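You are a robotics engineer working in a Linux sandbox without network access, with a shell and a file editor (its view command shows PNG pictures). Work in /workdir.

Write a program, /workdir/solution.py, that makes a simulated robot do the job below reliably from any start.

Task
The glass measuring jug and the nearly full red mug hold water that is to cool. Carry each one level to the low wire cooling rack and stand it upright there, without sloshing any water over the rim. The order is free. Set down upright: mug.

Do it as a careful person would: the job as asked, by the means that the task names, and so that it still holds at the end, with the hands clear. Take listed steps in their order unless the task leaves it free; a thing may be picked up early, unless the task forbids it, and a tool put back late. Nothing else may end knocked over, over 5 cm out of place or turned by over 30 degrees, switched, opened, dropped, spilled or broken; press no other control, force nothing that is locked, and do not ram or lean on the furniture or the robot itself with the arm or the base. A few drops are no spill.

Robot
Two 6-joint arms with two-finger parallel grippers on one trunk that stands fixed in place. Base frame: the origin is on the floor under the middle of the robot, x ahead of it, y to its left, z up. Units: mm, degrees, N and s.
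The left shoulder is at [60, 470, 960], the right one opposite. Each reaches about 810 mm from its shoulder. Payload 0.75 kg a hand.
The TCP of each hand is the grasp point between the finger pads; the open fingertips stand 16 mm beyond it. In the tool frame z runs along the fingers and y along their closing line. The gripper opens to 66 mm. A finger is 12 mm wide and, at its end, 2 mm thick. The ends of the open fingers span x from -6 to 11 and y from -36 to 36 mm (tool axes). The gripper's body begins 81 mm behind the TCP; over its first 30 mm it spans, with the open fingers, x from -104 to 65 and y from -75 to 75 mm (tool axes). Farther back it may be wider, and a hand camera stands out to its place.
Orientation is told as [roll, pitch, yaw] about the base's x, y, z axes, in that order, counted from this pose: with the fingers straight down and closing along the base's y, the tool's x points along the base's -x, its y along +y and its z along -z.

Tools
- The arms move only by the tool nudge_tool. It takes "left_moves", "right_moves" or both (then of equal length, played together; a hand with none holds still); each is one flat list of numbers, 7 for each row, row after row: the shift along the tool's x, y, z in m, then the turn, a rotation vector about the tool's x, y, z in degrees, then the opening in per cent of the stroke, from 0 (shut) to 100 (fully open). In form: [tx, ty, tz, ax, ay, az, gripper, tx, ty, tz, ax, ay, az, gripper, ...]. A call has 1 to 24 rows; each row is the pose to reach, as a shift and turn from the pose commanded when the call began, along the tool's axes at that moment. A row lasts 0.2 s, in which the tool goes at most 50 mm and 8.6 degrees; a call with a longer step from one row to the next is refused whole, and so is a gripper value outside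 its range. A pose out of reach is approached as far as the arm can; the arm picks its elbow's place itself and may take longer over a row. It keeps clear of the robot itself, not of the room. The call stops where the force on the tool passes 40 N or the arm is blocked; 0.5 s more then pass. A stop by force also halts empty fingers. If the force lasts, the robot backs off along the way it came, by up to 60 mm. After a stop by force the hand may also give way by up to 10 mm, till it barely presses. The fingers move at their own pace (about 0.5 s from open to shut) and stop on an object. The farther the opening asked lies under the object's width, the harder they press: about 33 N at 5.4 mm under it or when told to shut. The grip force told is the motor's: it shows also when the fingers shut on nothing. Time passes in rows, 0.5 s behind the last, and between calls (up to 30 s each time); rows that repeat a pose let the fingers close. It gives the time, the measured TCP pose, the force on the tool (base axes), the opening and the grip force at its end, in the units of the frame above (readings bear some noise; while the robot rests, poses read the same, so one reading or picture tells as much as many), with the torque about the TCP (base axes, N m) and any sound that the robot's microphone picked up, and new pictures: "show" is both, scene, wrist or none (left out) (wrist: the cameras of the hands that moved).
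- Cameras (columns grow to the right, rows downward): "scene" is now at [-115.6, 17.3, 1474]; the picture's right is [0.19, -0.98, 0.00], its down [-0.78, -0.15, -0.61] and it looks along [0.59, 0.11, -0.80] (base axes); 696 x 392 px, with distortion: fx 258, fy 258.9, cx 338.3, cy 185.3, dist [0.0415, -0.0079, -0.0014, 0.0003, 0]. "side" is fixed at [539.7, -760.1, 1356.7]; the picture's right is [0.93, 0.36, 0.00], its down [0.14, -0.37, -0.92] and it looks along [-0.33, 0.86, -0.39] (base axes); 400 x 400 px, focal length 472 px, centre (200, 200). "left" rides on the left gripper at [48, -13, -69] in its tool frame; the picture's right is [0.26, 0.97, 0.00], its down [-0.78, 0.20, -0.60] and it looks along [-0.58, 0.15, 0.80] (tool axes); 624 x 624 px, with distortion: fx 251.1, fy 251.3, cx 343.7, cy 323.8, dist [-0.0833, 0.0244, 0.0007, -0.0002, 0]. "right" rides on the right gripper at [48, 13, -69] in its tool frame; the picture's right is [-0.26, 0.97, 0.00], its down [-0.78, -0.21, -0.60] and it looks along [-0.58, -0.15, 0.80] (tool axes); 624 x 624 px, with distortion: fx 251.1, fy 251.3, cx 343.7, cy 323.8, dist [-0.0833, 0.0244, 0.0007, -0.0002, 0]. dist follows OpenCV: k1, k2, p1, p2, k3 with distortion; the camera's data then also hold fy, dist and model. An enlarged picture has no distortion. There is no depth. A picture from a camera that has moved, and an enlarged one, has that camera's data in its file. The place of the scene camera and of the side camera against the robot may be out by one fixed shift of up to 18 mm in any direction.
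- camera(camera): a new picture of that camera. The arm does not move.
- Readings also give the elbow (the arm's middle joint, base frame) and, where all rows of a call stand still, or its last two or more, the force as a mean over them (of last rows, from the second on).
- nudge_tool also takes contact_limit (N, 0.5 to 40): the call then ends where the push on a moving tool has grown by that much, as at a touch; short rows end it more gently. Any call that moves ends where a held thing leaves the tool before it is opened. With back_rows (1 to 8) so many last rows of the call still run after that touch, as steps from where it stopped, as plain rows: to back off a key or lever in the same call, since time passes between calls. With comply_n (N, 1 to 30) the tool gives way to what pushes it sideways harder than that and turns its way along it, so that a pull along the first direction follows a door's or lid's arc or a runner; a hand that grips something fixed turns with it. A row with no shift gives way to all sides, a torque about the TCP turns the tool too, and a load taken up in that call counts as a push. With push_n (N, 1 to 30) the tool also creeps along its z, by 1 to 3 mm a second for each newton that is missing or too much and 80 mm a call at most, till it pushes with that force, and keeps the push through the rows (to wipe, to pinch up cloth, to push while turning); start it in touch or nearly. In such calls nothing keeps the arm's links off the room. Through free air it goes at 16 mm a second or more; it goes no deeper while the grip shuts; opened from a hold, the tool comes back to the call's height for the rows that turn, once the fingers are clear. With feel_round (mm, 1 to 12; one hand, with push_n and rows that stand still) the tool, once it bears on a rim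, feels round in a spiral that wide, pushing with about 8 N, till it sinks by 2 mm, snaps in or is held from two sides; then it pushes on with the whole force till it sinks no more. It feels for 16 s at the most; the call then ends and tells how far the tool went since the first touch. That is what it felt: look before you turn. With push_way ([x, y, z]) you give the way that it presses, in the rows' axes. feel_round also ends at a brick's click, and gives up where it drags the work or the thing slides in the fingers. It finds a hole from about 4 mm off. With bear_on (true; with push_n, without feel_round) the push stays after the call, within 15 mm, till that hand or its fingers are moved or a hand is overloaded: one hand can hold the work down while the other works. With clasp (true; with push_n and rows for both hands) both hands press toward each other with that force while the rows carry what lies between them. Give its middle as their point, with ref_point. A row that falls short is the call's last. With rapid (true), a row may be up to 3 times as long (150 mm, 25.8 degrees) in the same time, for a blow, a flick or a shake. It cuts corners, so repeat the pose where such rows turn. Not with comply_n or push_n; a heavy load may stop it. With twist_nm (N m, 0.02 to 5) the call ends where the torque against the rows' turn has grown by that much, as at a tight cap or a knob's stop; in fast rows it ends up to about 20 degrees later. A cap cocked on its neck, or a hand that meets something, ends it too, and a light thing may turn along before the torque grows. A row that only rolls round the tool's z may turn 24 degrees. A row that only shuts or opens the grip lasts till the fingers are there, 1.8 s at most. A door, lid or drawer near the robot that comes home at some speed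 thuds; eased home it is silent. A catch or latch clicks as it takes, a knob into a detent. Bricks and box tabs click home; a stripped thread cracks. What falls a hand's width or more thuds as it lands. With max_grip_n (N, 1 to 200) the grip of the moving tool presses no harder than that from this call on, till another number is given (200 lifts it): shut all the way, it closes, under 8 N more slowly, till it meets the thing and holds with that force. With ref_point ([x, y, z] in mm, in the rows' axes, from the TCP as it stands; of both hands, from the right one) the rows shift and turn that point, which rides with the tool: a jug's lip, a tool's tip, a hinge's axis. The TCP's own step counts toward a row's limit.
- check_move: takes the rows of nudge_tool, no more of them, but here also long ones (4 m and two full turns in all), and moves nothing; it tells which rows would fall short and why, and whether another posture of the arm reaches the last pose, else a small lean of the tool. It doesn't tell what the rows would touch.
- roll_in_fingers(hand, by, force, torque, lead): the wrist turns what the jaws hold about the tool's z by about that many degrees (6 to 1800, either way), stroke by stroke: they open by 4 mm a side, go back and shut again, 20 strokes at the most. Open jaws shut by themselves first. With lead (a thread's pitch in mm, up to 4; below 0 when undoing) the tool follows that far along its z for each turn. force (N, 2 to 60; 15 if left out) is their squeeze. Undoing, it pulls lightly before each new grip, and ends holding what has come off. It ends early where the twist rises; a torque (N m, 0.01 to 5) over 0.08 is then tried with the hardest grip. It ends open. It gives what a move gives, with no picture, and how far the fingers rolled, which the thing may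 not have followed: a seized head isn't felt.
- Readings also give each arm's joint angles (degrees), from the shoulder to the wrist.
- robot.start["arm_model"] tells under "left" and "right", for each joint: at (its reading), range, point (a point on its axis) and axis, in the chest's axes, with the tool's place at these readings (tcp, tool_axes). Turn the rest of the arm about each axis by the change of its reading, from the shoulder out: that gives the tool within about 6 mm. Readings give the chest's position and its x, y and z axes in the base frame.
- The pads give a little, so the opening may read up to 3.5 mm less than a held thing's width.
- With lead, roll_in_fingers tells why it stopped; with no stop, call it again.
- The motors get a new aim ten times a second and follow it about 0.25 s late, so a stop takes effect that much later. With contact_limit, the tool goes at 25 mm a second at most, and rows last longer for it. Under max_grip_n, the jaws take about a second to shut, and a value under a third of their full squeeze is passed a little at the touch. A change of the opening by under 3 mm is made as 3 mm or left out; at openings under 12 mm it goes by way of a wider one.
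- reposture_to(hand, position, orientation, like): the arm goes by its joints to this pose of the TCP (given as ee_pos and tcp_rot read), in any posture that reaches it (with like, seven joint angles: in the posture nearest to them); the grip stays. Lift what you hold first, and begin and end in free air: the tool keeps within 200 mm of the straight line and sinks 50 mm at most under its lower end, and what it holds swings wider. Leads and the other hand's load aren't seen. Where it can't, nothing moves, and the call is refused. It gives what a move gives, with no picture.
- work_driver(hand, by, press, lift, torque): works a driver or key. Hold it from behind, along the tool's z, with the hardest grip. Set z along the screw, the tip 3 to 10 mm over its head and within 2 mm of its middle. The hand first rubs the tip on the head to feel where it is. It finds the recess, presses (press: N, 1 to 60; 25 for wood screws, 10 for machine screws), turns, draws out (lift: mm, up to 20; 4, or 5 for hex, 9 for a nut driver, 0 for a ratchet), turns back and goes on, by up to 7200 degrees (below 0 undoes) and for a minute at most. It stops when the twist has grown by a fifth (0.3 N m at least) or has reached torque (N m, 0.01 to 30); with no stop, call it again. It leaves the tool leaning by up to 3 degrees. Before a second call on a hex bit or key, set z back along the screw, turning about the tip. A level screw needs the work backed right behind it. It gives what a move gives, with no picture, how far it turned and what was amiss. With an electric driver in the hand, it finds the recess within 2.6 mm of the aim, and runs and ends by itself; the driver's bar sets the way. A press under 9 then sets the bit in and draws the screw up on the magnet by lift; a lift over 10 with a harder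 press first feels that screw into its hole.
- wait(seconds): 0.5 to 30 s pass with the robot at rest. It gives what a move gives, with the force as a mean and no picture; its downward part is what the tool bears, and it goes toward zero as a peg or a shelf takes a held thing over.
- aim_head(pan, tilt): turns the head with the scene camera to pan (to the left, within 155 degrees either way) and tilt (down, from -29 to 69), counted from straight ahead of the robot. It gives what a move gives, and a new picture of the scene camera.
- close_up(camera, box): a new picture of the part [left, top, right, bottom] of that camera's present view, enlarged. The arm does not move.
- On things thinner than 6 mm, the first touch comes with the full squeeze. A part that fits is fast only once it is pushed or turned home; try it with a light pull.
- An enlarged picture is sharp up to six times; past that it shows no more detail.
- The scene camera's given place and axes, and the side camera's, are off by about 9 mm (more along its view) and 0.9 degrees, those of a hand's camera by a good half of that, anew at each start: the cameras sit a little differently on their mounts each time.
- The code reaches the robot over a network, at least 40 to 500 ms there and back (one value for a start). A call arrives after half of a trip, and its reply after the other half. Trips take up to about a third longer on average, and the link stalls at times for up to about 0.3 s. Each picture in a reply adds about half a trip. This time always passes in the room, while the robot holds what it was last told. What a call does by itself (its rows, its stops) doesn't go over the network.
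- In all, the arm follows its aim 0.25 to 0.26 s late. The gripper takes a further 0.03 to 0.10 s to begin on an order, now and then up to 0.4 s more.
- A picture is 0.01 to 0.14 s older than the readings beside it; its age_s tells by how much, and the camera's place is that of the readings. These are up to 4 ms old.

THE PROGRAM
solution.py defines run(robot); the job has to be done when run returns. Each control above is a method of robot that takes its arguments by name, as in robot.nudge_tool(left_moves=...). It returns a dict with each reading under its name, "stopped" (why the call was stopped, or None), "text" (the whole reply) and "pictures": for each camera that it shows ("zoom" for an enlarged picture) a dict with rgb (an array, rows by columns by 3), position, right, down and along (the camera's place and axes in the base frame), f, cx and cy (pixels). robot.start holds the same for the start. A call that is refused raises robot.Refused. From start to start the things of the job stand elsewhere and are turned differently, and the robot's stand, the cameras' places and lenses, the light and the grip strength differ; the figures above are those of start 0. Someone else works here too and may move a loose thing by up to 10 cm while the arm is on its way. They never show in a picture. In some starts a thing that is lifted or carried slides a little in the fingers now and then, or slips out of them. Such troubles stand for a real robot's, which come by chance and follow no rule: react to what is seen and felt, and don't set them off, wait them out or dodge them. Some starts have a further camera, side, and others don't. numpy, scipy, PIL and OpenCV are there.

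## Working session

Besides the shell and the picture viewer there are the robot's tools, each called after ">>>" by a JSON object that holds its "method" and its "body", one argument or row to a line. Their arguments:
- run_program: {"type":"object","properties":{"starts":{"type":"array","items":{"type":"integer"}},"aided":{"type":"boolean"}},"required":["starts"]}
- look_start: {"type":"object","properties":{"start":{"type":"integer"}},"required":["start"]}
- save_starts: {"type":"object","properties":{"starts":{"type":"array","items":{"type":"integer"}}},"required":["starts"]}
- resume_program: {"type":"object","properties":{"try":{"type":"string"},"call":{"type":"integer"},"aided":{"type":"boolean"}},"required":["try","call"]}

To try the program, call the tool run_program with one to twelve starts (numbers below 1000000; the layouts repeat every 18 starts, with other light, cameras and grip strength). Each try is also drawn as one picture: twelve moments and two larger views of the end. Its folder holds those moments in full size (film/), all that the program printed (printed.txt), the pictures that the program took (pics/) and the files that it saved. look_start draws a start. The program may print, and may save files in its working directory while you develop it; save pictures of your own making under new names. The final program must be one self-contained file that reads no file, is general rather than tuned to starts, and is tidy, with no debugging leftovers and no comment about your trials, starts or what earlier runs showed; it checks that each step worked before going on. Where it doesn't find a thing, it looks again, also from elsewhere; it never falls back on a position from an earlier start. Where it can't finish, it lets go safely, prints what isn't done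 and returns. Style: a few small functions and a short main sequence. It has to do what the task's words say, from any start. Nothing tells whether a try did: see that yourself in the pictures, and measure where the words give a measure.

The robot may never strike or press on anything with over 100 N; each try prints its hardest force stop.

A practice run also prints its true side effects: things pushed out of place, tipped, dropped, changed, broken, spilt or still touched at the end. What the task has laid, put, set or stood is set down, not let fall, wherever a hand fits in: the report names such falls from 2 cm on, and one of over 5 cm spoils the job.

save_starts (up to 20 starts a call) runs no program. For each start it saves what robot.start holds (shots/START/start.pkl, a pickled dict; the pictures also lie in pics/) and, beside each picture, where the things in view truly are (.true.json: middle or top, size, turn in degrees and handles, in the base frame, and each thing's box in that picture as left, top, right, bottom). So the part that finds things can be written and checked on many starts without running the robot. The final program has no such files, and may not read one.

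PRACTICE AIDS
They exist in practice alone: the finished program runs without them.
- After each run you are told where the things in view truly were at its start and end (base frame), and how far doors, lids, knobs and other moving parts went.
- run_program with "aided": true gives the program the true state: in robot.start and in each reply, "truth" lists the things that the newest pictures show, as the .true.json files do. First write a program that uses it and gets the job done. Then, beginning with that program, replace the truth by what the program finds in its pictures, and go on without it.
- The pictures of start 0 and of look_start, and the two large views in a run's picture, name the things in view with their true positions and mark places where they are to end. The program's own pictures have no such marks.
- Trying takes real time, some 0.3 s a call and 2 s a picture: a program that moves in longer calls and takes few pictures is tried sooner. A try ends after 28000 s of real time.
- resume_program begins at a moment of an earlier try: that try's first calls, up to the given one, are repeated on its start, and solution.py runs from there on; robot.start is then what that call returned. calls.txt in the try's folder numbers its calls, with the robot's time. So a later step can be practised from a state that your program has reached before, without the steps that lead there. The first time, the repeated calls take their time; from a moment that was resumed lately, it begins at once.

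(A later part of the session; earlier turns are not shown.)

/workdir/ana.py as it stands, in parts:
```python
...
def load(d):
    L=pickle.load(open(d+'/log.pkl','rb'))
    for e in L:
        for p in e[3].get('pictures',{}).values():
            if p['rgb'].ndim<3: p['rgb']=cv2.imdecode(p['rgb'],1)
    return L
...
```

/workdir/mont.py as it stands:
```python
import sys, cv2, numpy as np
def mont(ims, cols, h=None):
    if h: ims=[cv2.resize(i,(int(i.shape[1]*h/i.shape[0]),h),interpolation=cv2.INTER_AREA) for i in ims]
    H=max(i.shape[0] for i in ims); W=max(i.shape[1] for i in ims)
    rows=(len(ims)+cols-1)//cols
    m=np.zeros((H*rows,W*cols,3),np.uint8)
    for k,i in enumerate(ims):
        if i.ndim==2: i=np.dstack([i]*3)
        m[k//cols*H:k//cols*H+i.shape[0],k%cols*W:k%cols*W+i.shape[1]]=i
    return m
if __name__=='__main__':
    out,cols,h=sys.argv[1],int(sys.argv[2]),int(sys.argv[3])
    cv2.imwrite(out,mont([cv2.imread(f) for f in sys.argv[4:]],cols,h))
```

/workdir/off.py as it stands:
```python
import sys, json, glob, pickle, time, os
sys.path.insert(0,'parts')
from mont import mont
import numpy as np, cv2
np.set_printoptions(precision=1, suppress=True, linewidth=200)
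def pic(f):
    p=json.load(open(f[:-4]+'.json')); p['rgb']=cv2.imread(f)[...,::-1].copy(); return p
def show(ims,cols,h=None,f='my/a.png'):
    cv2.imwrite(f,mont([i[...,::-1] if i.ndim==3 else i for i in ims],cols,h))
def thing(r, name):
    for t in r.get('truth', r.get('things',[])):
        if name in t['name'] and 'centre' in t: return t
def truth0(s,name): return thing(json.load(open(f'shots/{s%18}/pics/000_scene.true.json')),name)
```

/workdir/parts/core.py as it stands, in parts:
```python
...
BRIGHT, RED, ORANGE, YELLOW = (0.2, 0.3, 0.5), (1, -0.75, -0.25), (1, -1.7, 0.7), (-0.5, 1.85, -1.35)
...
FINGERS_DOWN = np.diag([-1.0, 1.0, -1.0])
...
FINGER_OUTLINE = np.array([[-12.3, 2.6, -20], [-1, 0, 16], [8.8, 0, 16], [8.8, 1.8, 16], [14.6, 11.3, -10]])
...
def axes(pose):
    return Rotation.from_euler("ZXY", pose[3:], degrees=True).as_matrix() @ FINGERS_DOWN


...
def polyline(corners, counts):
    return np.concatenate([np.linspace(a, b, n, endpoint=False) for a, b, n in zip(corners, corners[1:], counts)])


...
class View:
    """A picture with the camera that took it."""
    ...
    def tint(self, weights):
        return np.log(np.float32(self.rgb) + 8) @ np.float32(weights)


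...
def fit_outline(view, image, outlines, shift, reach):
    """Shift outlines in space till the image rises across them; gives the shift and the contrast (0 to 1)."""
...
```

```bash
cd /workdir && cat > v314.py <<'E'
from off import *
from core import *
d='runs/059_start314/pics/'
ims=[pic(d+f'{n}_right.png') for n in ('066','071','074')]
vs=[View(p) for p in ims]
b=np.mean([v.tint(BRIGHT) for v in vs],0)
mx=np.max([v.tint(BRIGHT) for v in vs],0)
n=lambda b:cv2.cvtColor(np.uint8(np.clip((b-2)/3.6*255,0,255)),cv2.COLOR_GRAY2RGB)
show([p['rgb'] for p in ims]+[n(b),n(mx)],3,520)
E
python3 v314.py
```

```text
(no output)
```

View /workdir/my/a.png

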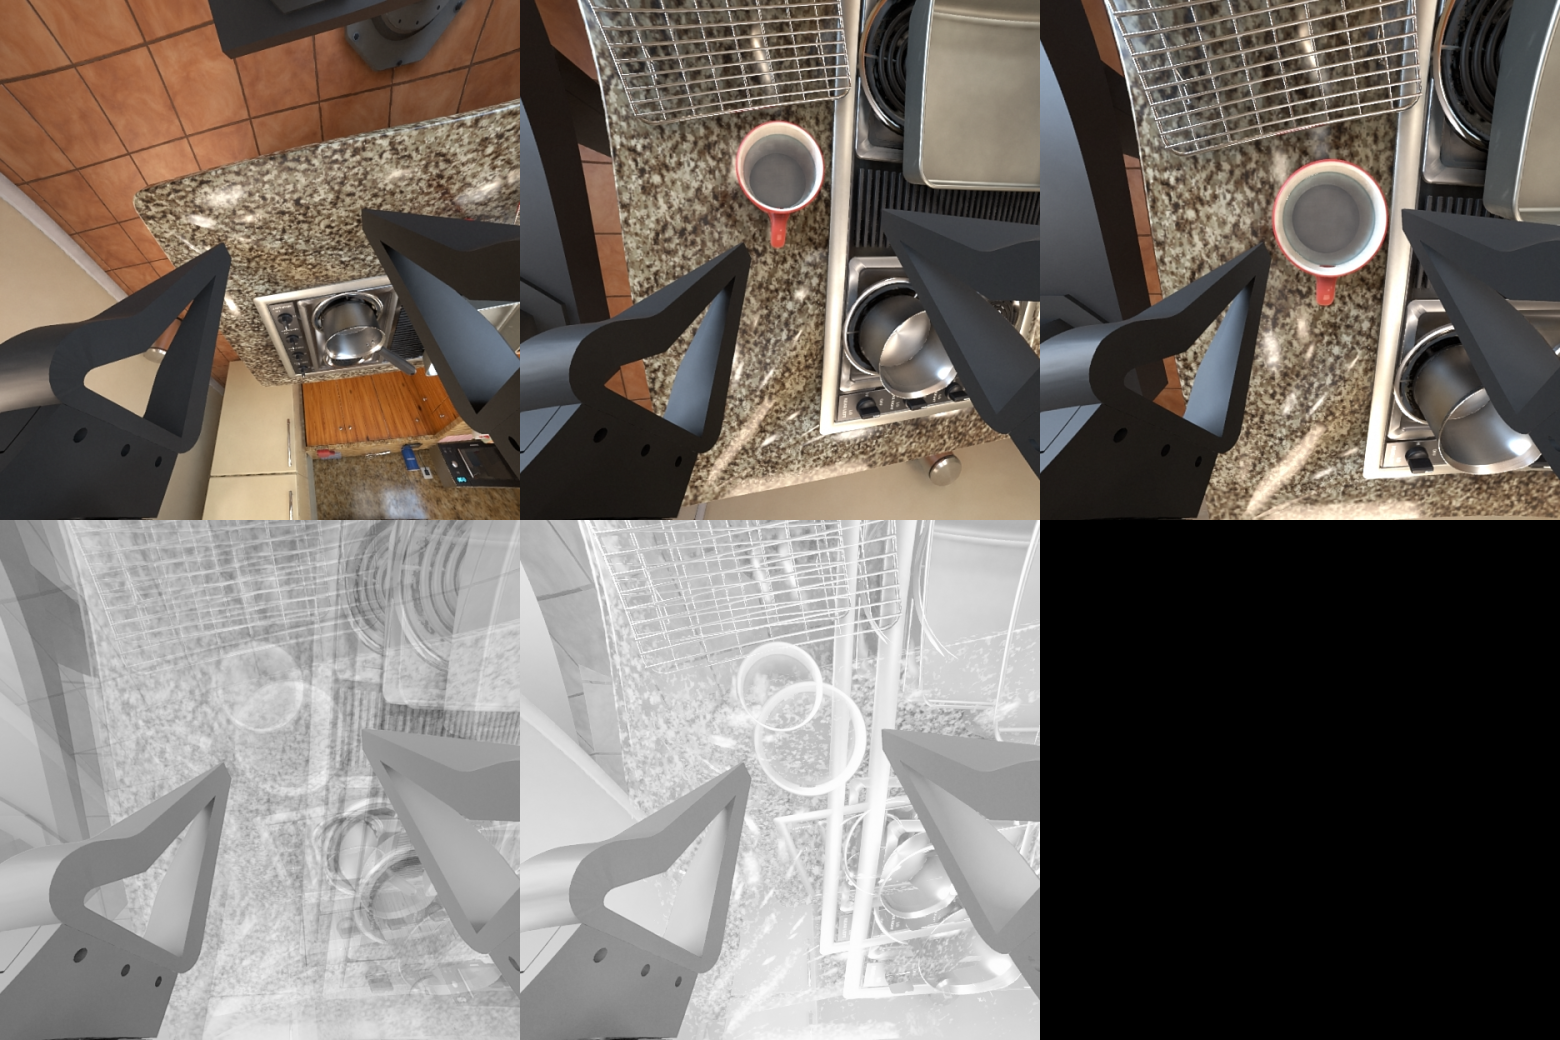

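```bash
cd /workdir && cat > t_cal.py <<'E'
from off import *
from core import *
from multiprocessing import Pool
cv2.setNumThreads(1)
def cases(d):
    log=pickle.load(open(d+'/log.pkl','rb'))
    out=[];cur=[]
    for i,(n,st,kw,r) in enumerate(log):
        if n=='camera' and 'inspect' in st:
            cur.append((i,kw['camera'],r,st))
        if cur and 'inspect' not in st:
            if len(cur)>=4 and 'look_down' not in cur[0][3]: out.append(cur)
            cur=[]
    return out
def files(d):
    m={}
    for f in sorted(glob.glob(d+'/pics/*_left.png')+glob.glob(d+'/pics/*_right.png')):
        p=json.load(open(f[:-4]+'.json'))
        m.setdefault(tuple(np.round(p['position'],1)),f)
    return m
def one(d):
    try: cs=cases(d)
    except Exception as e: return []
    m=files(d); res=[]
    for c in cs:
        side=c[0][1]
        try: vs=[View(pic(m[tuple(np.round(x[2]['pictures'][side]['position'],1))])) for x in (c[0],c[2],c[3])]
        except KeyError: continue
        r=c[3][2]
        tool=Rotation.from_euler("xyz", r[side+"_tcp_rot"], degrees=True).as_matrix() @ FINGERS_DOWN
        pos=np.array(r[side+'_ee_pos'])
        edge = polyline(FINGER_OUTLINE, (24, 8, 2, 24)) + [0, r[side+"_finger_gap"] / 2, 0]
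        tips = pos + np.array([edge * [1, -1, 1], edge[::-1]]) @ tool.T
        row=[d[5:],side]
        for f in (np.mean,np.max):
            b=3*f([v.tint(BRIGHT) for v in vs],axis=0)
            s,k=fit_outline(vs[-1],b,tips,np.zeros(3),22)
            row+=[tool.T@s,round(float(k),2)]
        res.append(row)
    return res
if __name__=='__main__':
    ds=sorted(os.path.dirname(f) for f in glob.glob('runs/*/log.pkl'))
    with Pool(os.cpu_count()) as p: rs=sum(p.map(one,ds),[])
    pickle.dump(rs,open('my/cal.pkl','wb'))
    for r in rs: print(*r)
E
nproc; time python3 t_cal.py | awk '{print}' | tail -120
```

```text
2multiprocessing.pool.RemoteTraceback: 
"""
Traceback (most recent call last):
  File "/workdir/t_cal.py", line 30, in one
    tool=Rotation.from_euler("xyz", r[side+"_tcp_rot"], degrees=True).as_matrix() @ FINGERS_DOWN
                                    ~^^^^^^^^^^^^^^^^^
KeyError: 'left_tcp_rot'
"""

The above exception was the direct cause of the following exception:

Traceback (most recent call last):
  File "/workdir/t_cal.py", line 43, in <module>
    with Pool(os.cpu_count()) as p: rs=sum(p.map(one,ds),[])
                                           ~~~~~^^^^^^^^
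KeyError: 'left_tcp_rot'

real	0m0.868s
user	0m1.053s
sys	0m0.150s
```

```bash
cd /workdir && cat > t_cal.py <<'E'
from off import *
from core import *
from multiprocessing import Pool
cv2.setNumThreads(1)
S=pickle.load(open('shots/0/start.pkl','rb'))
def mount(side):
    tool=Rotation.from_euler("xyz", S[side+"_tcp_rot"], degrees=True).as_matrix() @ FINGERS_DOWN
    v=View(S['pictures'][side]); return tool.T@v.axes, tool.T@(v.place-S[side+'_ee_pos'])
def cases(d):
    fs=sorted(glob.glob(d+'/pics/*.png'))
    num=lambda f:int(os.path.basename(f).split('_')[0]); kind=lambda f:f[:-4].split('_')[-1]
    for i in range(len(fs)-5):
        if kind(fs[i])=='scene' and num(fs[i])>0 and num(fs[i+1])==num(fs[i])+1 and kind(fs[i+1]) in('left','right') and all(kind(f)==kind(fs[i+1]) for f in fs[i+1:i+6]):
            yield kind(fs[i+1]),[fs[i+1],fs[i+3],fs[i+4]]
def setup(side,fs):
    vs=[View(pic(f)) for f in fs]
    R,t=mount(side); tool=vs[-1].axes@np.linalg.inv(R); pos=vs[-1].place-tool@t
    edge = polyline(FINGER_OUTLINE, (24, 8, 2, 24)) + [0, 33, 0]
    return vs,tool,pos + np.array([edge * [1, -1, 1], edge[::-1]]) @ tool.T
def one(d):
    res=[]
    for side,fs in list(cases(d))[:4]:
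        vs,tool,tips=setup(side,fs)
        row=[d[5:],side]
        for f in (np.mean,np.max):
            b=3*f([v.tint(BRIGHT) for v in vs],axis=0)
            s,k=fit_outline(vs[-1],b,tips,np.zeros(3),22)
            row+=[tool.T@s,round(float(k),2)]
        res.append(row)
    return res
if __name__=='__main__':
    ds=[d for n in ('020','021','030','059') for d in sorted(glob.glob(f'runs/{n}_*'))]
    with Pool(2) as p: rs=sum(p.map(one,ds),[])
    pickle.dump(rs,open('my/cal.pkl','wb'))
    for r in rs: print(*r, r[4]-r[2])
E
time python3 t_cal.py | tail -120
```

```text
020_start100 left [ 2.1  1.2 -1.8] 0.86 [ 2.2  1.2 -1.6] 0.92 [ 0.1 -0.   0.3]
020_start100 right [-1.1 -0.6  0.8] 0.73 [-1.1 -0.5  1.4] 0.91 [-0.1  0.   0.6]
020_start101 left [ 2.2 -1.5  0.4] 0.81 [ 2.2 -1.5  0.4] 0.87 [0. 0. 0.]
020_start101 right [ 4.9  2.1 -5.8] 0.73 [ 4.9  2.1 -5.2] 0.87 [-0.  -0.   0.6]
020_start102 left [ 2.6 -1.1  5.4] 0.85 [ 2.4 -1.1  5.8] 0.93 [-0.1  0.   0.4]
020_start102 right [-1.2 -1.2  0.9] 0.82 [-1.2 -1.2  1.5] 0.84 [-0.   0.   0.6]
020_start103 left [-3.5 -1.7  1.1] 0.83 [-3.3 -1.7  1.2] 0.93 [ 0.2 -0.   0.1]
020_start103 right [ 0.8  3.1 -0.7] 0.73 [ 0.8  3.1 -0.7] 0.86 [-0.  0.  0.]
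020_start104 left [-7.6  1.6  2.6] 0.82 [-7.6  1.6  2.6] 0.88 [0. 0. 0.]
020_start104 right [ 4.5 -0.8  1. ] 0.88 [ 4.4 -0.9  1.7] 0.89 [-0.1 -0.2  0.6]
020_start105 left [1.2 8.7 3.7] 0.81 [1.3 8.5 3.3] 0.9 [ 0.1 -0.2 -0.4]
020_start105 right [-6.3 -5.4 10.4] 0.91 [-6.2 -5.6 10.7] 0.93 [ 0.1 -0.2  0.3]
020_start106 left [-0.7  1.9 -2.8] 0.83 [-0.8  1.9 -2.6] 0.92 [-0.1  0.   0.2]
020_start106 right [-4.6  3.4  3.2] 0.75 [-4.8  3.3  3.8] 0.84 [-0.2 -0.2  0.6]
020_start107 left [ 13.4   0.1 -11.8] 0.68 [ 13.4   0.1 -11.8] 0.75 [0. 0. 0.]
020_start107 right [ 8.9  2.  -9.7] 0.77 [ 8.9  1.9 -9.2] 0.9 [ 0.  -0.2  0.4]
020_start108 left [1.1 3.1 3.7] 0.83 [1.2 3.1 3.5] 0.91 [ 0.1 -0.  -0.2]
020_start108 right [ 4.3 -3.9  7.2] 0.88 [ 4.3 -3.9  7.2] 0.92 [0. 0. 0.]
020_start109 left [ 0.4 -3.6  2.2] 0.59 [ 0.4 -3.6  2.2] 0.82 [-0.  0.  0.]
020_start109 right [ 1.7 -3.7 -1.5] 0.67 [ 1.7 -3.8 -1.1] 0.83 [ 0.  -0.1  0.4]
020_start110 left [-1.6 -1.2 -0.1] 0.69 [-1.7 -1.1 -0.4] 0.84 [-0.1  0.1 -0.3]
020_start110 right [0.1 0.6 3. ] 0.79 [0.2 0.6 3.3] 0.88 [ 0.1 -0.1  0.3]
020_start111 left [ 6.7  1.9 -6.9] 0.62 [ 6.7  2.  -6.5] 0.82 [0.  0.1 0.4]
020_start111 right [-4.3  0.5 -3.7] 0.82 [-4.2  0.5 -3.5] 0.87 [0.1 0.  0.3]
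021_start112 left [ 4.6 -3.5  0.6] 0.77 [ 4.6 -3.5  0.6] 0.9 [ 0.  0. -0.]
021_start112 right [-3.8 -1.2 -4.9] 0.72 [-3.7 -1.  -5.3] 0.82 [ 0.2  0.2 -0.4]
021_start113 left [ 9.1  0.7 -4.3] 0.69 [ 9.1  0.9 -4.5] 0.76 [ 0.   0.2 -0.2]
021_start113 right [ 2.  -3.4  1.6] 0.87 [ 2.  -3.4  1.6] 0.95 [0. 0. 0.]
021_start114 left [-0.6 -1.3  4.2] 0.85 [-0.6 -1.3  4.2] 0.92 [0. 0. 0.]
021_start114 right [ 0.2  0.  -7. ] 0.85 [ 0.2  0.  -7. ] 0.92 [0. 0. 0.]
021_start115 left [-3.  -0.   2.2] 0.78 [-3.  -0.   2.2] 0.83 [0. 0. 0.]
021_start115 right [ 4.8 -1.3  0.5] 0.81 [ 4.8 -1.5  0.5] 0.91 [ 0.  -0.2 -0. ]
021_start116 left [ 5.5 -5.7 -3. ] 0.83 [ 5.5 -5.7 -3. ] 0.87 [0. 0. 0.]
021_start116 left [ 5.3 -5.7 -2.6] 0.83 [ 5.3 -5.7 -2.6] 0.85 [0. 0. 0.]
021_start116 left [ 5.2 -5.8 -2.5] 0.82 [ 5.1 -5.7 -2.3] 0.86 [-0.1  0.   0.2]
021_start116 right [-3.7 -2.   5.3] 0.92 [-3.7 -2.   5.5] 0.94 [-0.1 -0.   0.2]
021_start117 left [ 0.2 -2.1 -7.1] 0.7 [ 0.3 -2.1 -7.3] 0.76 [ 0.1 -0.  -0.2]
021_start117 right [ 9.7  1.1 -3.5] 0.85 [ 9.7  1.1 -3.5] 0.88 [0. 0. 0.]
021_start19004 left [  1.9  -1.9 -11.2] 0.83 [  1.9  -1.9 -11.2] 0.92 [0. 0. 0.]
021_start19004 right [-0.7 -3.6  3.2] 0.85 [-0.7 -3.6  3.7] 0.87 [0.  0.  0.4]
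021_start250613 left [0.5 0.9 0. ] 0.84 [0.5 0.9 0. ] 0.91 [0. 0. 0.]
021_start250613 right [-6.9 -1.5 10.3] 0.89 [-6.9 -1.5 10.5] 0.94 [-0.1 -0.   0.2]
021_start4021 left [ 3.9  3.2 -5.2] 0.76 [ 3.9  3.2 -5.6] 0.84 [-0.   0.  -0.4]
021_start4021 right [-2.2 -4.4  3.1] 0.83 [-2.3 -4.5  3.3] 0.92 [-0.1 -0.   0.2]
021_start511230 left [-1.6 -0.8  0.9] 0.78 [-1.6 -0.8  0.9] 0.84 [0. 0. 0.]
021_start511230 right [-3.2  0.6  5.8] 0.78 [-3.2  0.6  5.8] 0.86 [0. 0. 0.]
021_start7358 left [ 2.6 -2.9  0.2] 0.85 [ 2.6 -2.9  0.2] 0.89 [0. 0. 0.]
021_start7358 right [-5.2 -4.6  1.5] 0.79 [-5.3 -4.6  1.7] 0.84 [-0.1  0.   0.2]
021_start888887 left [ 1.7 -0.7  5.9] 0.87 [ 1.7 -0.7  5.9] 0.89 [0. 0. 0.]
021_start888887 right [ 5.4  4.4 -8.7] 0.84 [ 5.4  4.4 -8.7] 0.95 [0. 0. 0.]
030_start200 left [-2.5  0.2 -1.9] 0.76 [-2.3  0.1 -1.8] 0.84 [ 0.2 -0.1  0.1]
030_start200 right [ 4.1  4.  -1. ] 0.77 [ 4.1  3.8 -1. ] 0.82 [-0.1 -0.2 -0. ]
030_start201 left [ 6.9 -4.6 -1.4] 0.74 [ 6.9 -4.6 -1.4] 0.86 [ 0.  0. -0.]
030_start201 right [-1.6 -1.2 -3.6] 0.9 [-1.6 -1.2 -3.6] 0.94 [0. 0. 0.]
030_start202 left [-1.  -0.3 -7.3] 0.56 [-0.9 -0.3 -7. ] 0.78 [0.2 0.  0.3]
030_start202 right [-0.7 -0.1  2.1] 0.79 [-0.7 -0.1  2.3] 0.84 [-0.1  0.   0.2]
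030_start203 left [-7.6  0.9  8. ] 0.86 [-7.6  0.9  8. ] 0.94 [0. 0. 0.]
030_start203 right [-10.1   0.2   5. ] 0.86 [-10.2   0.2   5.4] 0.93 [-0.1 -0.   0.4]
030_start204 left [-3.1  2.7 -9.2] 0.86 [-3.2  2.7 -8.8] 0.94 [-0.1 -0.   0.4]
030_start204 right [ 4.7 -2.   3.3] 0.87 [ 4.7 -2.   3.9] 0.92 [-0.  -0.   0.6]
030_start205 left [-1.8  4.5 -0.5] 0.8 [-1.7  4.5 -0.6] 0.87 [ 0.1 -0.  -0.2]
030_start205 right [-3.7 -1.1  3. ] 0.84 [-3.7 -1.1  3.4] 0.96 [ 0.  -0.   0.4]
030_start206 left [ 3.1 -1.5 -2.5] 0.73 [ 2.9 -1.7 -2.2] 0.77 [-0.2 -0.2  0.4]
030_start206 right [ 4.7 -0.4 -3.4] 0.64 [ 4.9 -0.4 -3.3] 0.85 [0.2 0.  0.1]
030_start206 right [ 2.6 -2.9  1.7] 0.5 [ 4.9 -0.2 -3.4] 0.86 [ 2.3  2.7 -5.1]
030_start207 left [ 4.9 -4.1 -3.3] 0.77 [ 4.9 -4.1 -3.3] 0.93 [0. 0. 0.]
030_start207 right [-4.4  1.5  0.9] 0.88 [-4.3  1.3  1.2] 0.93 [ 0.1 -0.2  0.3]
030_start208 left [-2.5  3.7  0.9] 0.85 [-2.5  3.7  0.9] 0.89 [0. 0. 0.]
030_start208 right [ 6.3 -1.6 -2.4] 0.7 [ 6.4 -1.8 -1.9] 0.86 [ 0.1 -0.1  0.5]
030_start209 left [-2.3  1.2  2.9] 0.88 [-2.3  1.2  2.9] 0.92 [0. 0. 0.]
030_start209 right [-2.7  2.8  3. ] 0.62 [-2.6  2.6  3.3] 0.79 [ 0.1 -0.2  0.3]
030_start210 left [ 5.7 -3.5 -8.6] 0.67 [ 5.5 -3.5 -8.6] 0.74 [-0.2 -0.1 -0.1]
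030_start210 right [-3.2 -6.1  4.3] 0.83 [-3.2 -6.1  4.3] 0.84 [0. 0. 0.]
030_start211 left [-5.6  2.7  1.6] 0.77 [-5.7  2.7  1.8] 0.9 [-0.1  0.   0.2]
030_start211 right [ 1.9 -3.8  2.4] 0.62 [ 1.8 -3.8  2.6] 0.79 [-0.1 -0.   0.2]
059_start306 left [ 2.6 -1.2  2.2] 0.74 [ 2.5 -1.2  2. ] 0.77 [-0.1  0.  -0.3]
059_start306 right [ 8.1  3.5 -5.6] 0.84 [ 8.1  3.5 -5.6] 0.86 [0. 0. 0.]
059_start307 left [-3.6 -2.2  8.2] 0.87 [-3.5 -2.2  8.5] 0.95 [0.1 0.  0.3]
059_start307 left [-3.6 -2.1  8.6] 0.78 [-3.6 -2.1  8.6] 0.92 [ 0. -0. -0.]
059_start307 right [ 2.9 -3.   2.5] 0.8 [ 3.  -3.   2.9] 0.93 [ 0.  -0.1  0.4]
059_start308 left [-1.1 -1.1  2.5] 0.56 [-1.3 -1.2  2.4] 0.78 [-0.3 -0.1 -0.1]
059_start308 right [ 2.7 -1.2  0.7] 0.77 [ 2.7 -1.2  0.7] 0.85 [0. 0. 0.]
059_start309 left [ 1.4  0.8 -4. ] 0.6 [ 1.4  0.8 -4. ] 0.78 [-0.  0.  0.]
059_start309 right [-4.4  0.4 -2. ] 0.79 [-4.5  0.4 -1.6] 0.83 [-0.1  0.   0.4]
059_start309 right [-4.2  0.7 -2.6] 0.68 [-4.3  0.6 -2.2] 0.74 [-0.1 -0.1  0.4]
059_start310 left [-1.9 -1.9  3. ] 0.8 [-1.9 -2.   3.5] 0.9 [-0.  -0.1  0.4]
059_start310 right [ 4.1  1.3 -1.9] 0.8 [ 4.1  1.3 -1.9] 0.85 [0. 0. 0.]
059_start311 left [ 2.7 -0.7 -8.3] 0.8 [ 2.7 -0.7 -8.3] 0.89 [0. 0. 0.]
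059_start311 right [-2.9  1.5 -8.6] 0.89 [-2.8  1.6 -8.3] 0.93 [0.1 0.1 0.3]
059_start312 left [-5.9 -6.9  3. ] 0.77 [-5.9 -6.9  3. ] 0.84 [0. 0. 0.]
059_start312 right [-4.  -4.6  2.8] 0.71 [-4.  -4.6  3.2] 0.83 [ 0.  -0.   0.4]
059_start313 left [ 3.1 -2.6  2.4] 0.83 [ 3.2 -2.6  2.2] 0.88 [ 0.1 -0.  -0.2]
059_start313 right [-0.5 -0.   0.7] 0.83 [-0.5 -0.   0.7] 0.93 [0. 0. 0.]
059_start314 left [ 1.2 -2.6  3.1] 0.69 [ 1.2 -2.6  3.1] 0.67 [0. 0. 0.]
059_start314 right [-5.4 -1.9 14.5] 0.47 [-1.1  2.4  4.3] 0.81 [  4.4   4.3 -10.2]
059_start314 right [-4.2 -0.5 12.1] 0.47 [-1.3  2.4  4.9] 0.77 [ 3.   2.9 -7.2]
059_start314 right [-4.1 -0.3 11.5] 0.45 [-1.3  2.5  4.5] 0.73 [ 2.8  2.8 -7.1]
real	0m36.361s
user	0m55.510s
sys	0m11.485s
```

```bash
cd /workdir && grep -n -E "carry|set_down|fingers|fit_outline" runs/059_start309/notes.txt | cut -c1-200 | sed -n 1,75p; cat runs/059_start309/printed.txt
```

```text
4:    fit_outline [387.6  41.  906.2] d [14.6 -4.  -3.8] c 0.12
11:    fit_outline [372.  471.9 908.2] d [13.2  9.8 -1.8] c 1.00
16:    fit_outline [-0.4 -0.6  3.6] d [-0.4 -0.6  3.6] c 0.62
18:    fit_outline [376.6 462.1 907.4] d [ 4.6 -9.8 -0.8] c 1.00
20:    fit_outline [381.8 463.1 911.4] d [5.2 1.  4. ] c 0.92
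22:    fit_outline [381.6 463.1 910.2] d [-0.2  0.  -1.2] c 0.88
24:#23 44s l transfer>pinch>fingers [330.8 435.8 996.9] j [-22 125  64 129] |F| 4 Fz 4 gap 4.3  [391. 451. 966.] 137.0 tilt 1
25:    fit_outline [380.  462.3 911.8] d [-1.6 -0.8  1.6] c 0.69
26:#25 46s l carry>settle>move [ 329.8  435.7 1010.3] j [-23 124  67 129] |F| 6 Fz -6 gap 3.8  [392. 451. 967.] 135.0 tilt 0
28:    fit_outline [381.  463.  914.6] d [ 2.   0.8 -0.6] c 0.70
29:#28 52s l carry>carry_leg>move [ 321.4  414.8 1015.3] j [-21 120  74  67] |F| 19 Fz -15 gap 3.8  [370. 369. 974.] 78.0 tilt 0
31:    fit_outline [373.2 386.8 920. ] d [ 3.2 -0.4 -0.2] c 0.71
32:#31 56s l carry>carry_leg>move [ 314.7  354.9 1018.7] j [-19 118  73  75] |F| 17 Fz -12 gap 3.8  [357. 306. 977.] 72.0 tilt 1
34:    fit_outline [363.7 322.2 922.4] d [ 3.2 -0.6 -1.2] c 0.71
35:#34 60s l carry>carry_leg>move [ 293.   176.4 1041.7] j [ -4  99  73 110] |F| 20 Fz -13 gap 4.2  [335. 132. 994.] 73.0 tilt 2
37:#36 62s l attempt>set_down>move [ 292.8  176.1 1039. ] j [ -4  99  73 110] |F| 1 Fz 0 gap 4.2  [335. 131. 991.] 73.0 tilt 3
38:#37 64s l attempt>set_down>move [ 292.1  175.1 1036.8] j [ -4 100  72 111] |F| 2 Fz -1 gap 4.2  [334. 131. 988.] 73.0 tilt 3
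39:#38 65s l attempt>set_down>move [ 293.7  175.7 1031.6] j [ -4 101  71 110] |F| 18 Fz -1 gap 4.2  [336. 131. 984.] 73.0 tilt 2
40:#39 66s l attempt>set_down>move [ 293.7  177.  1030.5] j [ -4 101  70 110] |F| 18 Fz 0 gap 4.0  [336. 131. 984.] 73.0 tilt 1
41:#40 68s l attempt>set_down>move [ 292.7  176.7 1030. ] j [ -4 101  70 110] |F| 3 Fz 0 gap 3.8  [336. 131. 984.] 73.0 tilt 1
42:#41 69s l attempt>set_down>move [ 292.8  176.1 1029.1] j [ -4 101  70 111] |F| 6 Fz 2 gap 3.7  [336. 130. 984.] 73.0 tilt 1
43:#42 71s l attempt>set_down>move [ 293.1  176.  1028.7] j [ -4 101  70 110] |F| 9 Fz 8 gap 3.5  [336. 130. 984.] 73.0 tilt 1
44:#43 72s l attempt>set_down>move [ 293.4  175.2 1028.8] j [ -4 101  70 110] |F| 16 Fz -8 gap 3.7  [337. 129. 984.] 73.0 tilt 1
45:#44 74s l attempt>let_go>fingers [ 293.9  173.9 1029.8] j [ -4 101  70 110] |F| 7 Fz -3 gap 33.3  [337. 129. 983.] 73.0 tilt 0
47:    fit_outline [345.8 143.5 928. ] d [ 50.6 -30.8   8. ] c 0.81
57:    fit_outline [ 432.2 -252.   911.2] d [1.8 8.  1.2] c 0.90
62:    fit_outline [-5.2 -0.6  0. ] d [-5.2 -0.6  0. ] c 0.77
64:    fit_outline [ 444.4 -268.4  911. ] d [ 12.2 -16.4  -0.2] c 0.96
66:    fit_outline [ 453.  -266.2  914. ] d [8.6 2.2 3. ] c 0.79
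68:    fit_outline [ 453.6 -265.4  913.6] d [ 0.6  0.8 -0.4] c 0.73
70:#68 118s r transfer>pinch>fingers [ 448.8 -303.7 1005.6] j [   6   92   71 -161] |F| 10 Fz 8 gap 5.4  [ 467. -266.  958.] -5.0 tilt 1
71:    fit_outline [ 454.2 -266.6  914.2] d [ 0.6 -1.2  0.6] c 0.60
72:#70 121s r carry>settle>move [ 448.5 -304.1 1013.2] j [   6   91   73 -161] |F| 15 Fz -14 gap 5.4  [ 466. -267.  965.] -4.0 tilt 1
73:#71 122s r carry>settle>move [ 449.3 -304.5 1018.2] j [   6   90   74 -161] |F| 15 Fz -14 gap 5.4  [ 467. -268.  970.] -5.0 tilt 1
75:    fit_outline [ 454.7 -267.6  927.2] d [ 0.  -0.2 10.4] c 0.61
76:#74 125s r carry>carry_leg>move [ 434.4 -272.9 1016.4] j [   6   91   73 -158] |F| 19 Fz -1 gap 5.4  [ 452. -235.  968.] -3.0 tilt 1
78:    fit_outline [ 438.  -235.8  923.4] d [-0.8 -0.2  8.4] c 0.58
79:#77 129s r carry>carry_leg>move [ 378.5 -169.4 1046.9] j [   8   82   78 -138] |F| 7 Fz 4 gap 0.0 stopped in row 5 (right hand): the held thing left the tool; the commanded pose is now the measured
81:    fit_outline [ 411.6 -223.5  915.8] d [ 33.4 -54.2  -4.2] c 0.91
92:    fit_outline [ 416.8 -222.9  909.6] d [ 5.2  0.6 -6.2] c 0.82
97:    fit_outline [ 0.4 -0.2 -0.2] d [ 0.4 -0.2 -0.2] c 0.66
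99:    fit_outline [ 418.2 -222.7  912.4] d [1.4 0.2 2.8] c 0.91
101:    fit_outline [ 423.6 -220.7  914. ] d [5.4 2.  1.6] c 0.78
103:    fit_outline [ 424.  -219.9  913.4] d [ 0.4  0.8 -0.6] c 0.71
105:#102 179s r transfer>pinch>fingers [ 418.1 -257.1 1004.5] j [   5   94   71 -152] |F| 4 Fz 2 gap 5.4  [ 438. -220.  958.] -3.0 tilt 0
106:    fit_outline [ 423.4 -219.3  913. ] d [-0.6  0.6 -0.4] c 0.60
107:#104 181s r carry>settle>move [ 418.2 -257.5 1014.3] j [   5   92   73 -153] |F| 15 Fz -14 gap 5.6  [ 438. -221.  966.] -2.0 tilt 1
109:    fit_outline [ 423.3 -219.3  921.6] d [-0.2  0.4  8.8] c 0.58
110:#107 185s r carry>carry_leg>move [ 342.5 -102.1 1033.8] j [  15   75   81 -127] |F| 24 Fz -13 gap 5.6  [364. -64. 987.] -3.0 tilt 1
112:#109 187s r attempt>set_down>move [ 342.4 -102.1 1031.8] j [  15   75   81 -127] |F| 2 Fz 1 gap 5.6  [364. -64. 985.] -3.0 tilt 1
113:#110 189s r attempt>set_down>move [ 342.6 -103.1 1025. ] j [  15   76   80 -127] |F| 21 Fz 0 gap 5.4  [364. -65. 978.] -3.0 tilt 2
114:#111 190s r attempt>set_down>move [ 343.2 -102.  1021.6] j [  15   77   79 -127] |F| 24 Fz 2 gap 5.3  [364. -63. 976.] -3.0 tilt 0
115:#112 192s r attempt>set_down>move [ 343.  -102.2 1021.6] j [  15   77   79 -127] |F| 22 Fz 4 gap 5.3  [364. -63. 976.] -3.0 tilt 0
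116:#113 193s r attempt>set_down>move [ 343.1 -102.5 1021.4] j [  14   78   78 -127] |F| 20 Fz 11 gap 5.4  [364. -63. 976.] -3.0 tilt 0
117:#114 195s r attempt>set_down>move [ 343.1 -102.4 1021.4] j [  14   78   78 -127] |F| 13 Fz -4 gap 5.4  [364. -63. 976.] -2.0 tilt 0
118:#115 196s r attempt>set_down>move [ 343.1 -102.3 1021.4] j [  14   78   78 -127] |F| 10 Fz -4 gap 5.4  [364. -63. 976.] -2.0 tilt 0
119:#116 198s r attempt>let_go>fingers [ 341.7 -101.2 1021.9] j [  14   78   78 -127] |F| 8 Fz -3 gap 33.4  [364. -63. 975.] -2.0 tilt 0
121:    fit_outline [347.8 -64.7 930.6] d [ 6.2 35.8 10.6] c 0.73
transfer: stopped in row 5 (right hand): the held thing left the tool; the commanded pose is now the measured one
```

```bash
cd /workdir && grep -n -E "carry|set_down|fingers|fit_outline" runs/059_start307/notes.txt | cut -c1-200 | sed -n 1,30p; cat runs/059_start307/printed.txt; cat lifts.py; for d in runs/02[01]_* runs/030_* runs/059_*; do echo "$d: $(cat $d/printed.txt | tr '\n' '|' | cut -c1-260)"; done | grep -v ': $'
```

```text
3:    fit_outline [391.8 139.6 906.2] d [ 9.8 -5.4 -3.8] c 0.12
9:    fit_outline [358.3 512.1 903. ] d [-25.  -21.6  -7. ] c 0.99
14:    fit_outline [ 4.4  0.2 -8.8] d [ 4.4  0.2 -8.8] c 0.87
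16:    fit_outline [360.5 514.7 909.4] d [2.2 2.6 6.4] c 0.99
18:    fit_outline [359.3 514.5 907.8] d [-1.2 -0.2 -1.6] c 0.91
20:    fit_outline [358.9 513.7 908.8] d [-0.4 -0.8  1. ] c 0.80
22:#21 34s l transfer>pinch>fingers [301.7 518.4 996.7] j [-23 126  72  62] |F| 6 Fz 6 gap 5.1  [364. 503. 966.] 108.0 tilt 1
23:    fit_outline [358.3 513.9 909. ] d [-0.6  0.2  0.2] c 0.61
24:#23 36s l carry>settle>move [ 300.7  519.4 1005. ] j [-23 124  75  63] |F| 17 Fz -16 gap 5.1  [362. 504. 974.] 108.0 tilt 1
26:    fit_outline [356.7 514.3 917.7] d [-0.6 -0.6 10.4] c 0.65
27:#26 39s l carry>carry_leg>move [ 297.1  454.4 1012.4] j [-26 125  75  63] |F| 7 Fz 0 gap 4.2  [355. 421. 979.] 89.0 tilt 7
29:    fit_outline [352.1 437.5 919.1] d [1.6 2.2 4.4] c 0.65
30:#29 42s l carry>carry_leg>move [ 291.9  268.4 1035.9] j [-15 112  74 108] |F| 18 Fz -9 gap 5.0  [344. 243. 978.] 84.0 tilt 15
31:    fit_outline [398.4  38.  908.2] d [12.4  0.  -1.8] c 0.13
33:    fit_outline [354.  260.2 928.6] d [ 9.6 13.2 -9.6] c 0.36
34:#32 45s l attempt>set_down>move [ 291.7  267.3 1033.5] j [-15 112  73 108] |F| 11 Fz 10 gap 5.0  [345. 241. 977.] 85.0 tilt 14
35:#33 46s l attempt>set_down>move [ 291.1  267.4 1032.5] j [-15 112  73 109] |F| 11 Fz 9 gap 4.8  [345. 241. 976.] 85.0 tilt 14
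36:#34 47s l attempt>set_down>move [ 291.6  267.8 1029.2] j [-15 113  72 109] |F| 11 Fz 10 gap 4.8  [346. 240. 975.] 85.0 tilt 12
37:#35 49s l attempt>set_down>move [ 291.9  268.7 1027.1] j [-15 113  72 108] |F| 13 Fz 12 gap 4.6  [347. 241. 973.] 85.0 tilt 11
38:#36 50s l attempt>set_down>move [ 292.1  269.5 1024.8] j [-15 114  71 108] |F| 12 Fz 10 gap 4.6  [347. 241. 972.] 85.0 tilt 10
39:#37 52s l attempt>set_down>move [ 291.9  268.6 1021.6] j [-15 114  71 108] |F| 10 Fz 6 gap 4.6  [347. 239. 969.] 86.0 tilt 9
40:#38 53s l attempt>set_down>move [ 292.5  267.9 1019.3] j [-15 114  70 108] |F| 15 Fz 14 gap 4.6  [348. 237. 968.] 86.0 tilt 8
41:#39 54s l attempt>set_down>move [ 291.6  267.8 1018.8] j [-15 115  70 108] |F| 20 Fz 20 gap 4.6  [348. 237. 968.] 86.0 tilt 8
42:#40 56s l attempt>set_down>move [ 291.5  267.7 1018.7] j [-15 115  70 108] |F| 22 Fz 21 gap 4.6  [348. 236. 968.] 86.0 tilt 8
43:#41 57s l attempt>set_down>move [ 290.9  267.3 1018.2] j [-15 115  70 108] |F| 23 Fz 18 gap 4.6  [347. 236. 968.] 86.0 tilt 8
44:#42 58s l attempt>set_down>move [ 291.4  267.2 1018.5] j [-15 115  70 108] |F| 21 Fz 4 gap 4.6  [348. 236. 968.] 85.0 tilt 8
45:#43 60s l attempt>let_go>fingers [ 292.   264.6 1013.7] j [-14 115  69 107] |F| 4 Fz 4 gap 33.0  [349. 246. 965.] 93.0 tilt 0
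47:    fit_outline [350.5 269.9 907.4] d [ 59.4   5.4 -12.6] c 0.63
51:    fit_outline [403.2  25.2 906.8] d [13.2 -0.8 -3.2] c 0.13
57:    fit_outline [348.9 266.9 907.8] d [-1.6 -3.   0.4] c 0.90
transfer: the jug slid 20 mm in the fingers
from off import *
for d in sys.argv[1:]:
    if not os.path.exists(d+'/log.pkl'): continue
    L=pickle.load(open(d+'/log.pkl','rb')); cur=None; out=[]
    for n,st,kw,r in L:
        if n!='nudge_tool': continue
        sd='left' if 'left_moves' in kw else 'right'; name='jug' if sd=='left' else 'mug'; t=thing(r,name)
        if 'pinch' in st and 'fingers' in st:
            cur=dict(name=name,gap=r[sd+'_finger_gap'],F=r[sd+'_grasp_force'],z0=t and r[sd+'_ee_pos'][2]-t['centre'][2],s=[],t0=r['time'],t=0); out.append(cur)
        elif cur and ('carry' in st or 'set_down' in st):
            cur['t']=r['time']-cur['t0']
            if r['stopped']: cur['s'].append('OUT')
            elif t and cur['z0']:
                s=round(r[sd+'_ee_pos'][2]-t['centre'][2]-cur['z0'])
                if 'carry' in st or (cur['s'] and s>cur['s'][-1]+2): cur['s'].append(s)
    for c in out: print(d[5:],c['name'],'gap',c['gap'],'F',c['F'],f"{c['t']:.0f}s",*c['s'])
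runs/021_start116: transfer: stopped in row 11 (left hand): the held thing left the tool; the commanded pose is now the measured one|transfer: stopped in row 5 (left hand): the force on the tool passed its limit at 40 N (the readings are from after the stop); the commanded pose 
runs/021_start250613: transfer: stopped in row 15 (right hand): the held thing left the tool; the commanded pose is now the measured one|
runs/030_start204: transfer: stopped in row 10 (right hand): the held thing left the tool; the commanded pose is now the measured one|
runs/030_start206: transfer: the mug slid 14 mm in the fingers|
runs/030_start211: transfer: stopped in row 8 (right hand): the held thing left the tool; the commanded pose is now the measured one|Not done: the mug is not seen standing on the rack.|
runs/059_start307: transfer: the jug slid 20 mm in the fingers|
runs/059_start309: transfer: stopped in row 5 (right hand): the held thing left the tool; the commanded pose is now the measured one|
```

```bash
cd /workdir && python3 lifts.py runs/00* runs/01* runs/059* 2>&1 | awk '{s=0; for(i=8;i<=NF;i++) if ($i=="OUT"|| $i>=5) s=1; print (s?"* ":"  ") $0}' | cut -c1-120
```

```text
  010_start0 jug gap 4.8 F 32.8 31s 1 0 1 1 1 0 2 3 4 4 4
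* 010_start0 mug gap 4.1 F 33.0 15s 1 11 11 12 12 12 12 OUT
  010_start3 jug gap 3.8 F 31.2 42s 0 0 0 -1 -2 -2 -2 -1 -2 -3 -4
  010_start3 mug gap 5.2 F 31.0 37s 1 1 0 -1 -2 -4 -4 -6
  011_start0 jug gap 4.6 F 33.4 30s 1 0 0 0 3 4 3 1
  011_start0 mug gap 3.9 F 32.5 30s 1 1 2 2 2 2 2 2 0
  011_start1 jug gap 4.9 F 23.1 28s 2 1 -1 -1 -1 0 2
  011_start1 mug gap 5.9 F 23.1 29s 1 1 1 1 1 1 1
* 011_start2 jug gap 4.6 F 33.3 18s 1 0 7 8
  011_start2 jug gap 4.2 F 33.3 26s 0 1 -1 -2
  011_start2 mug gap 4.2 F 32.8 36s 0 0 0 0 0 0
  011_start4 jug gap 5.1 F 32.6 36s 1 0 -1 0 0 0 -5 -5
* 011_start4 mug gap 5.5 F 33.0 21s 0 0 4 4 6
  011_start6 jug gap 5.0 F 32.7 30s 0 0 0 1 0 0
* 012_start10 jug gap 4.6 F 27.5 18s 0 -1 10 10
  012_start10 jug gap 5.4 F 28.0 22s 1 1 0 1
* 012_start10 mug gap 5.3 F 28.2 10s 1 4 4 OUT
* 012_start10 mug gap 4.5 F 28.0 5s 1 OUT
  012_start10 mug gap 3.8 F 28.2 22s 0 0 0 -1 2
  012_start11 jug gap 5.0 F 22.1 28s 2 0 0 1 0 -3 -4
  012_start11 mug gap 3.6 F 21.5 18s 1 1 0
* 012_start12 jug gap 4.9 F 24.5 22s 0 0 0 22
  012_start12 jug gap 5.4 F 24.6 33s -1 -1 -1 0 0 2
  012_start12 mug gap 4.1 F 24.1 26s 2 1 0 -1
  012_start13 jug gap 5.0 F 31.9 29s 1 1 0 0 1 1
  012_start13 mug gap 4.6 F 31.8 21s 1 0 -1 -1 1
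  012_start14 jug gap 4.3 F 21.1 12s 1 0
  012_start14 jug gap 5.0 F 21.7 37s 0 0 -1 -1 0 -1 -2
  012_start14 jug gap 5.4 F 20.8 18s 0 0 -1
  012_start14 mug gap 4.7 F 21.0 17s 2 4
  012_start14 mug gap 5.4 F 21.4 9s 2
  012_start14 mug gap 5.4 F 20.7 30s 2 2 2 2 1 2 4
  012_start16 jug gap 4.3 F 23.3 24s 2 1 1 1 0 0
* 012_start16 mug gap 5.8 F 23.4 15s 1 5
* 012_start16 mug gap 5.8 F 22.8 28s 1 2 2 3 3 3 3 6
  012_start17 mug gap 4.3 F 20.3 28s 3 4 4 2 3 4
  012_start5 mug gap 5.3 F 32.9 25s 1 1 1 1 2 1 1 3
  012_start6 jug gap 4.7 F 33.3 31s 0 0 0 0 -1 0
  012_start6 mug gap 5.3 F 33.2 25s 1 1 1 0 0 0
  012_start7 mug gap 5.0 F 24.1 33s 1 2 2 2 1 1 -1
  012_start8 jug gap 4.8 F 19.9 34s 1 1 1 1 1 1 0 0 0
  012_start8 mug gap 4.8 F 20.1 30s 1 1 0 0 1 1 -1
* 012_start9 jug gap 4.8 F 20.4 28s 1 1 1 1 4 5 4 12
  013_start14 jug gap 4.3 F 21.2 29s 1 1 0 0 0 -1
* 013_start14 mug gap 5.0 F 20.8 5s 0 OUT
  013_start14 mug gap 4.3 F 21.1 31s 1 0 1 1 2
* 013_start14 mug gap 5.8 F 21.3 4s OUT
* 013_start14 mug gap 5.0 F 20.9 4s OUT
* 013_start14 mug gap 4.3 F 21.0 16s 0 0 0 1 1 OUT
  013_start14 mug gap 4.3 F 20.2 16s 0 0
  013_start15 jug gap 4.4 F 22.0 24s 1 0 0 0 0 -1
  013_start15 mug gap 5.1 F 21.6 22s 2 1 1 1 1 1
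  013_start17 jug gap 4.3 F 19.5 30s 3 4 4 3 2
  013_start17 mug gap 3.6 F 19.9 27s 2 1 0 2 2
  013_start5 jug gap 4.6 F 33.1 23s 1 2 1 1 1
  013_start5 mug gap 5.1 F 33.4 26s 0 0 0 0 0 2 2
  013_start7 jug gap 5.3 F 24.1 26s 2 1 0 0 0 0 -1
  013_start7 mug gap 5.3 F 24.1 29s 1 0 1 0 0
* 013_start9 jug gap 5.8 F 20.8 12s 0 0 18
* 013_start9 jug gap 5.1 F 20.8 23s 0 1 0 -1 6 6
* 013_start9 mug gap 4.8 F 20.6 21s 1 1 0 1 5
  014_start0 jug gap 4.4 F 33.2 26s 0 0 0 -1 0 -1
* 014_start0 mug gap 6.1 F 33.5 23s 2 2 5 6 6 5 8
  014_start10 jug gap 4.9 F 27.9 26s 1 1 0 1 0 1
  014_start10 mug gap 6.1 F 28.0 26s 0 0 0 -1 -2
* 014_start12 jug gap 4.4 F 24.0 15s 1 1 16
* 014_start12 jug gap 5.3 F 23.7 15s 0 0 15
* 014_start12 jug gap 4.9 F 24.0 25s -1 -1 2 1 20
  014_start12 mug gap 5.1 F 23.8 24s 0 -1 1
* 014_start14 jug gap 4.3 F 20.8 27s 0 1 0 1 5
* 014_start14 mug gap 6.1 F 21.0 24s 2 2 2 2 2 12
  014_start16 jug gap 3.6 F 22.8 21s 2 1 0 0 1
  014_start16 mug gap 11.8 F 22.6 4s
  014_start16 mug gap 9.6 F 22.6 4s
  014_start16 mug gap 9.6 F 22.6 4s
  014_start16 mug gap 10.1 F 21.3 4s
  014_start16 mug gap 9.6 F 22.8 4s
  014_start16 mug gap 9.8 F 22.6 4s
* 014_start9 jug gap 4.8 F 21.1 27s 1 0 0 0 1 6 7
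  014_start9 mug gap 8.0 F 20.9 24s 0 1 0 0 1 1
  015_start15 mug gap 4.1 F 22.3 12s
  015_start15 mug gap 4.8 F 22.4 15s
  015_start15 mug gap 5.4 F 21.8 13s
  015_start15 mug gap 5.1 F 22.2 14s
  015_start15 mug gap 3.7 F 21.9 15s
  015_start15 mug gap 3.7 F 21.9 14s
  015_start17 mug gap 4.0 F 19.6 16s
  015_start17 mug gap 4.0 F 20.2 16s
  015_start17 mug gap 4.3 F 19.9 19s
  015_start17 mug gap 4.6 F 20.1 18s
  015_start17 mug gap 4.0 F 19.8 19s
  015_start17 mug gap 3.6 F 20.0 10s
  015_start8 mug gap 4.3 F 20.1 15s
  015_start8 mug gap 5.0 F 20.3 16s
  015_start8 mug gap 5.5 F 19.8 16s
  015_start8 mug gap 4.6 F 19.5 16s
  015_start8 mug gap 3.6 F 19.9 9s
  015_start8 mug gap 3.6 F 20.2 0s
  016_start11 jug gap 5.0 F 22.2 22s 1 1 0 -1
  016_start11 mug gap 4.0 F 22.0 16s 1 1 1
* 016_start12 jug gap 4.9 F 24.2 17s 2 2 20
* 016_start12 jug gap 5.1 F 23.8 32s 0 0 4 5 7
  016_start12 mug gap 4.1 F 23.4 24s 0 0 0
  016_start14 jug gap 4.3 F 21.3 26s 1 0 1 1
* 016_start14 mug gap 4.7 F 20.6 6s 1 OUT
* 016_start14 mug gap 5.0 F 21.1 18s 5 5
  016_start14 mug gap 5.4 F 20.6 14s 4
* 016_start14 mug gap 5.4 F 20.7 10s 12
  016_start14 mug gap 5.4 F 20.9 21s 0 1 0 1
  016_start16 jug gap 3.8 F 22.8 18s 2 2 2
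* 016_start16 mug gap 7.9 F 23.7 15s 4 5 5 8
  016_start3 jug gap 4.0 F 31.1 27s 0 0 -1 -1 -2
  016_start3 mug gap 5.2 F 31.4 26s 1 0 0 -1
  016_start7 jug gap 5.3 F 23.7 21s 2 1 1 0 0
  016_start7 mug gap 5.3 F 23.8 23s 1 0 0 0
* 017_start1 jug gap 3.6 F 22.8 24s 4 9 8
* 017_start1 mug gap 5.8 F 23.7 19s 3 2 6
  017_start13 jug gap 4.2 F 32.2 23s 1 0 0 0
  017_start13 mug gap 5.0 F 32.0 21s -1 0 -1 0
  018_start1 jug gap 3.6 F 22.6 21s 4 3 4
  018_start1 mug gap 5.8 F 23.0 23s 4 4 3 4
  018_start13 jug gap 4.8 F 32.2 21s 0 1 1
  018_start13 mug gap 4.4 F 32.2 19s 1 1 1
  018_start17 mug gap 3.6 F 19.8 23s 1 1 0 2
* 018_start17 jug gap 10.6 F 18.7 33s 5 11 14 22
  018_start17 mug gap 5.6 F 20.5 14s 4
  019_start1 jug gap 4.0 F 23.6 23s 0 0 0 0
  019_start1 mug gap 5.2 F 23.3 26s 4 3 4 4 4
* 019_start17 jug gap 8.2 F 19.8 33s 4 6 8 11 11
  019_start17 mug gap 4.3 F 20.2 24s 2 2 2
  059_start306 jug gap 4.8 F 32.9 25s 1 0 -1 -1 0
  059_start306 mug gap 4.8 F 33.2 20s 0 1 0 0 1
* 059_start307 jug gap 5.1 F 33.1 24s 0 3 27
  059_start307 jug gap 5.0 F 33.0 18s 0 1 -1 2
  059_start307 mug gap 5.0 F 32.8 15s 1 0
* 059_start308 jug gap 4.4 F 30.1 21s 1 6 5 14
* 059_start308 mug gap 5.1 F 29.9 22s 0 0 5
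* 059_start309 jug gap 4.3 F 25.1 28s 12 10 11 17
* 059_start309 mug gap 5.4 F 24.6 11s 1 1 1 OUT
  059_start309 mug gap 5.4 F 24.3 17s 2 0
  059_start310 jug gap 5.2 F 24.8 23s 0 0 -5 -4 -4
  059_start310 mug gap 5.2 F 24.7 15s 0 0 0 1
  059_start311 jug gap 5.0 F 32.7 25s 1 1 1 1
  059_start311 mug gap 4.5 F 32.7 30s 2 1 3 3 3 3
* 059_start312 jug gap 5.0 F 25.9 19s 1 11 10 12
  059_start312 mug gap 4.5 F 26.3 16s 0 0 0 -1
  059_start313 jug gap 5.3 F 25.2 23s 1 1 0 0 -1
  059_start313 mug gap 5.0 F 24.7 22s 1 1 1 0
  059_start314 jug gap 5.1 F 24.5 28s 0 0 -2 0
  059_start314 mug gap 0.0 F 19.3 0s
  059_start314 mug gap 0.0 F 18.3 0s
  059_start314 mug gap 0.0 F 20.0 0s
* 059_start314 mug gap 4.1 F 25.5 17s 7
* 059_start314 mug gap 3.7 F 24.6 10s 8
  059_start314 mug gap 0.0 F 19.5 0s
  059_start314 mug gap 0.0 F 17.9 0s
  059_start314 mug gap 3.9 F 25.2 17s 1 0
```

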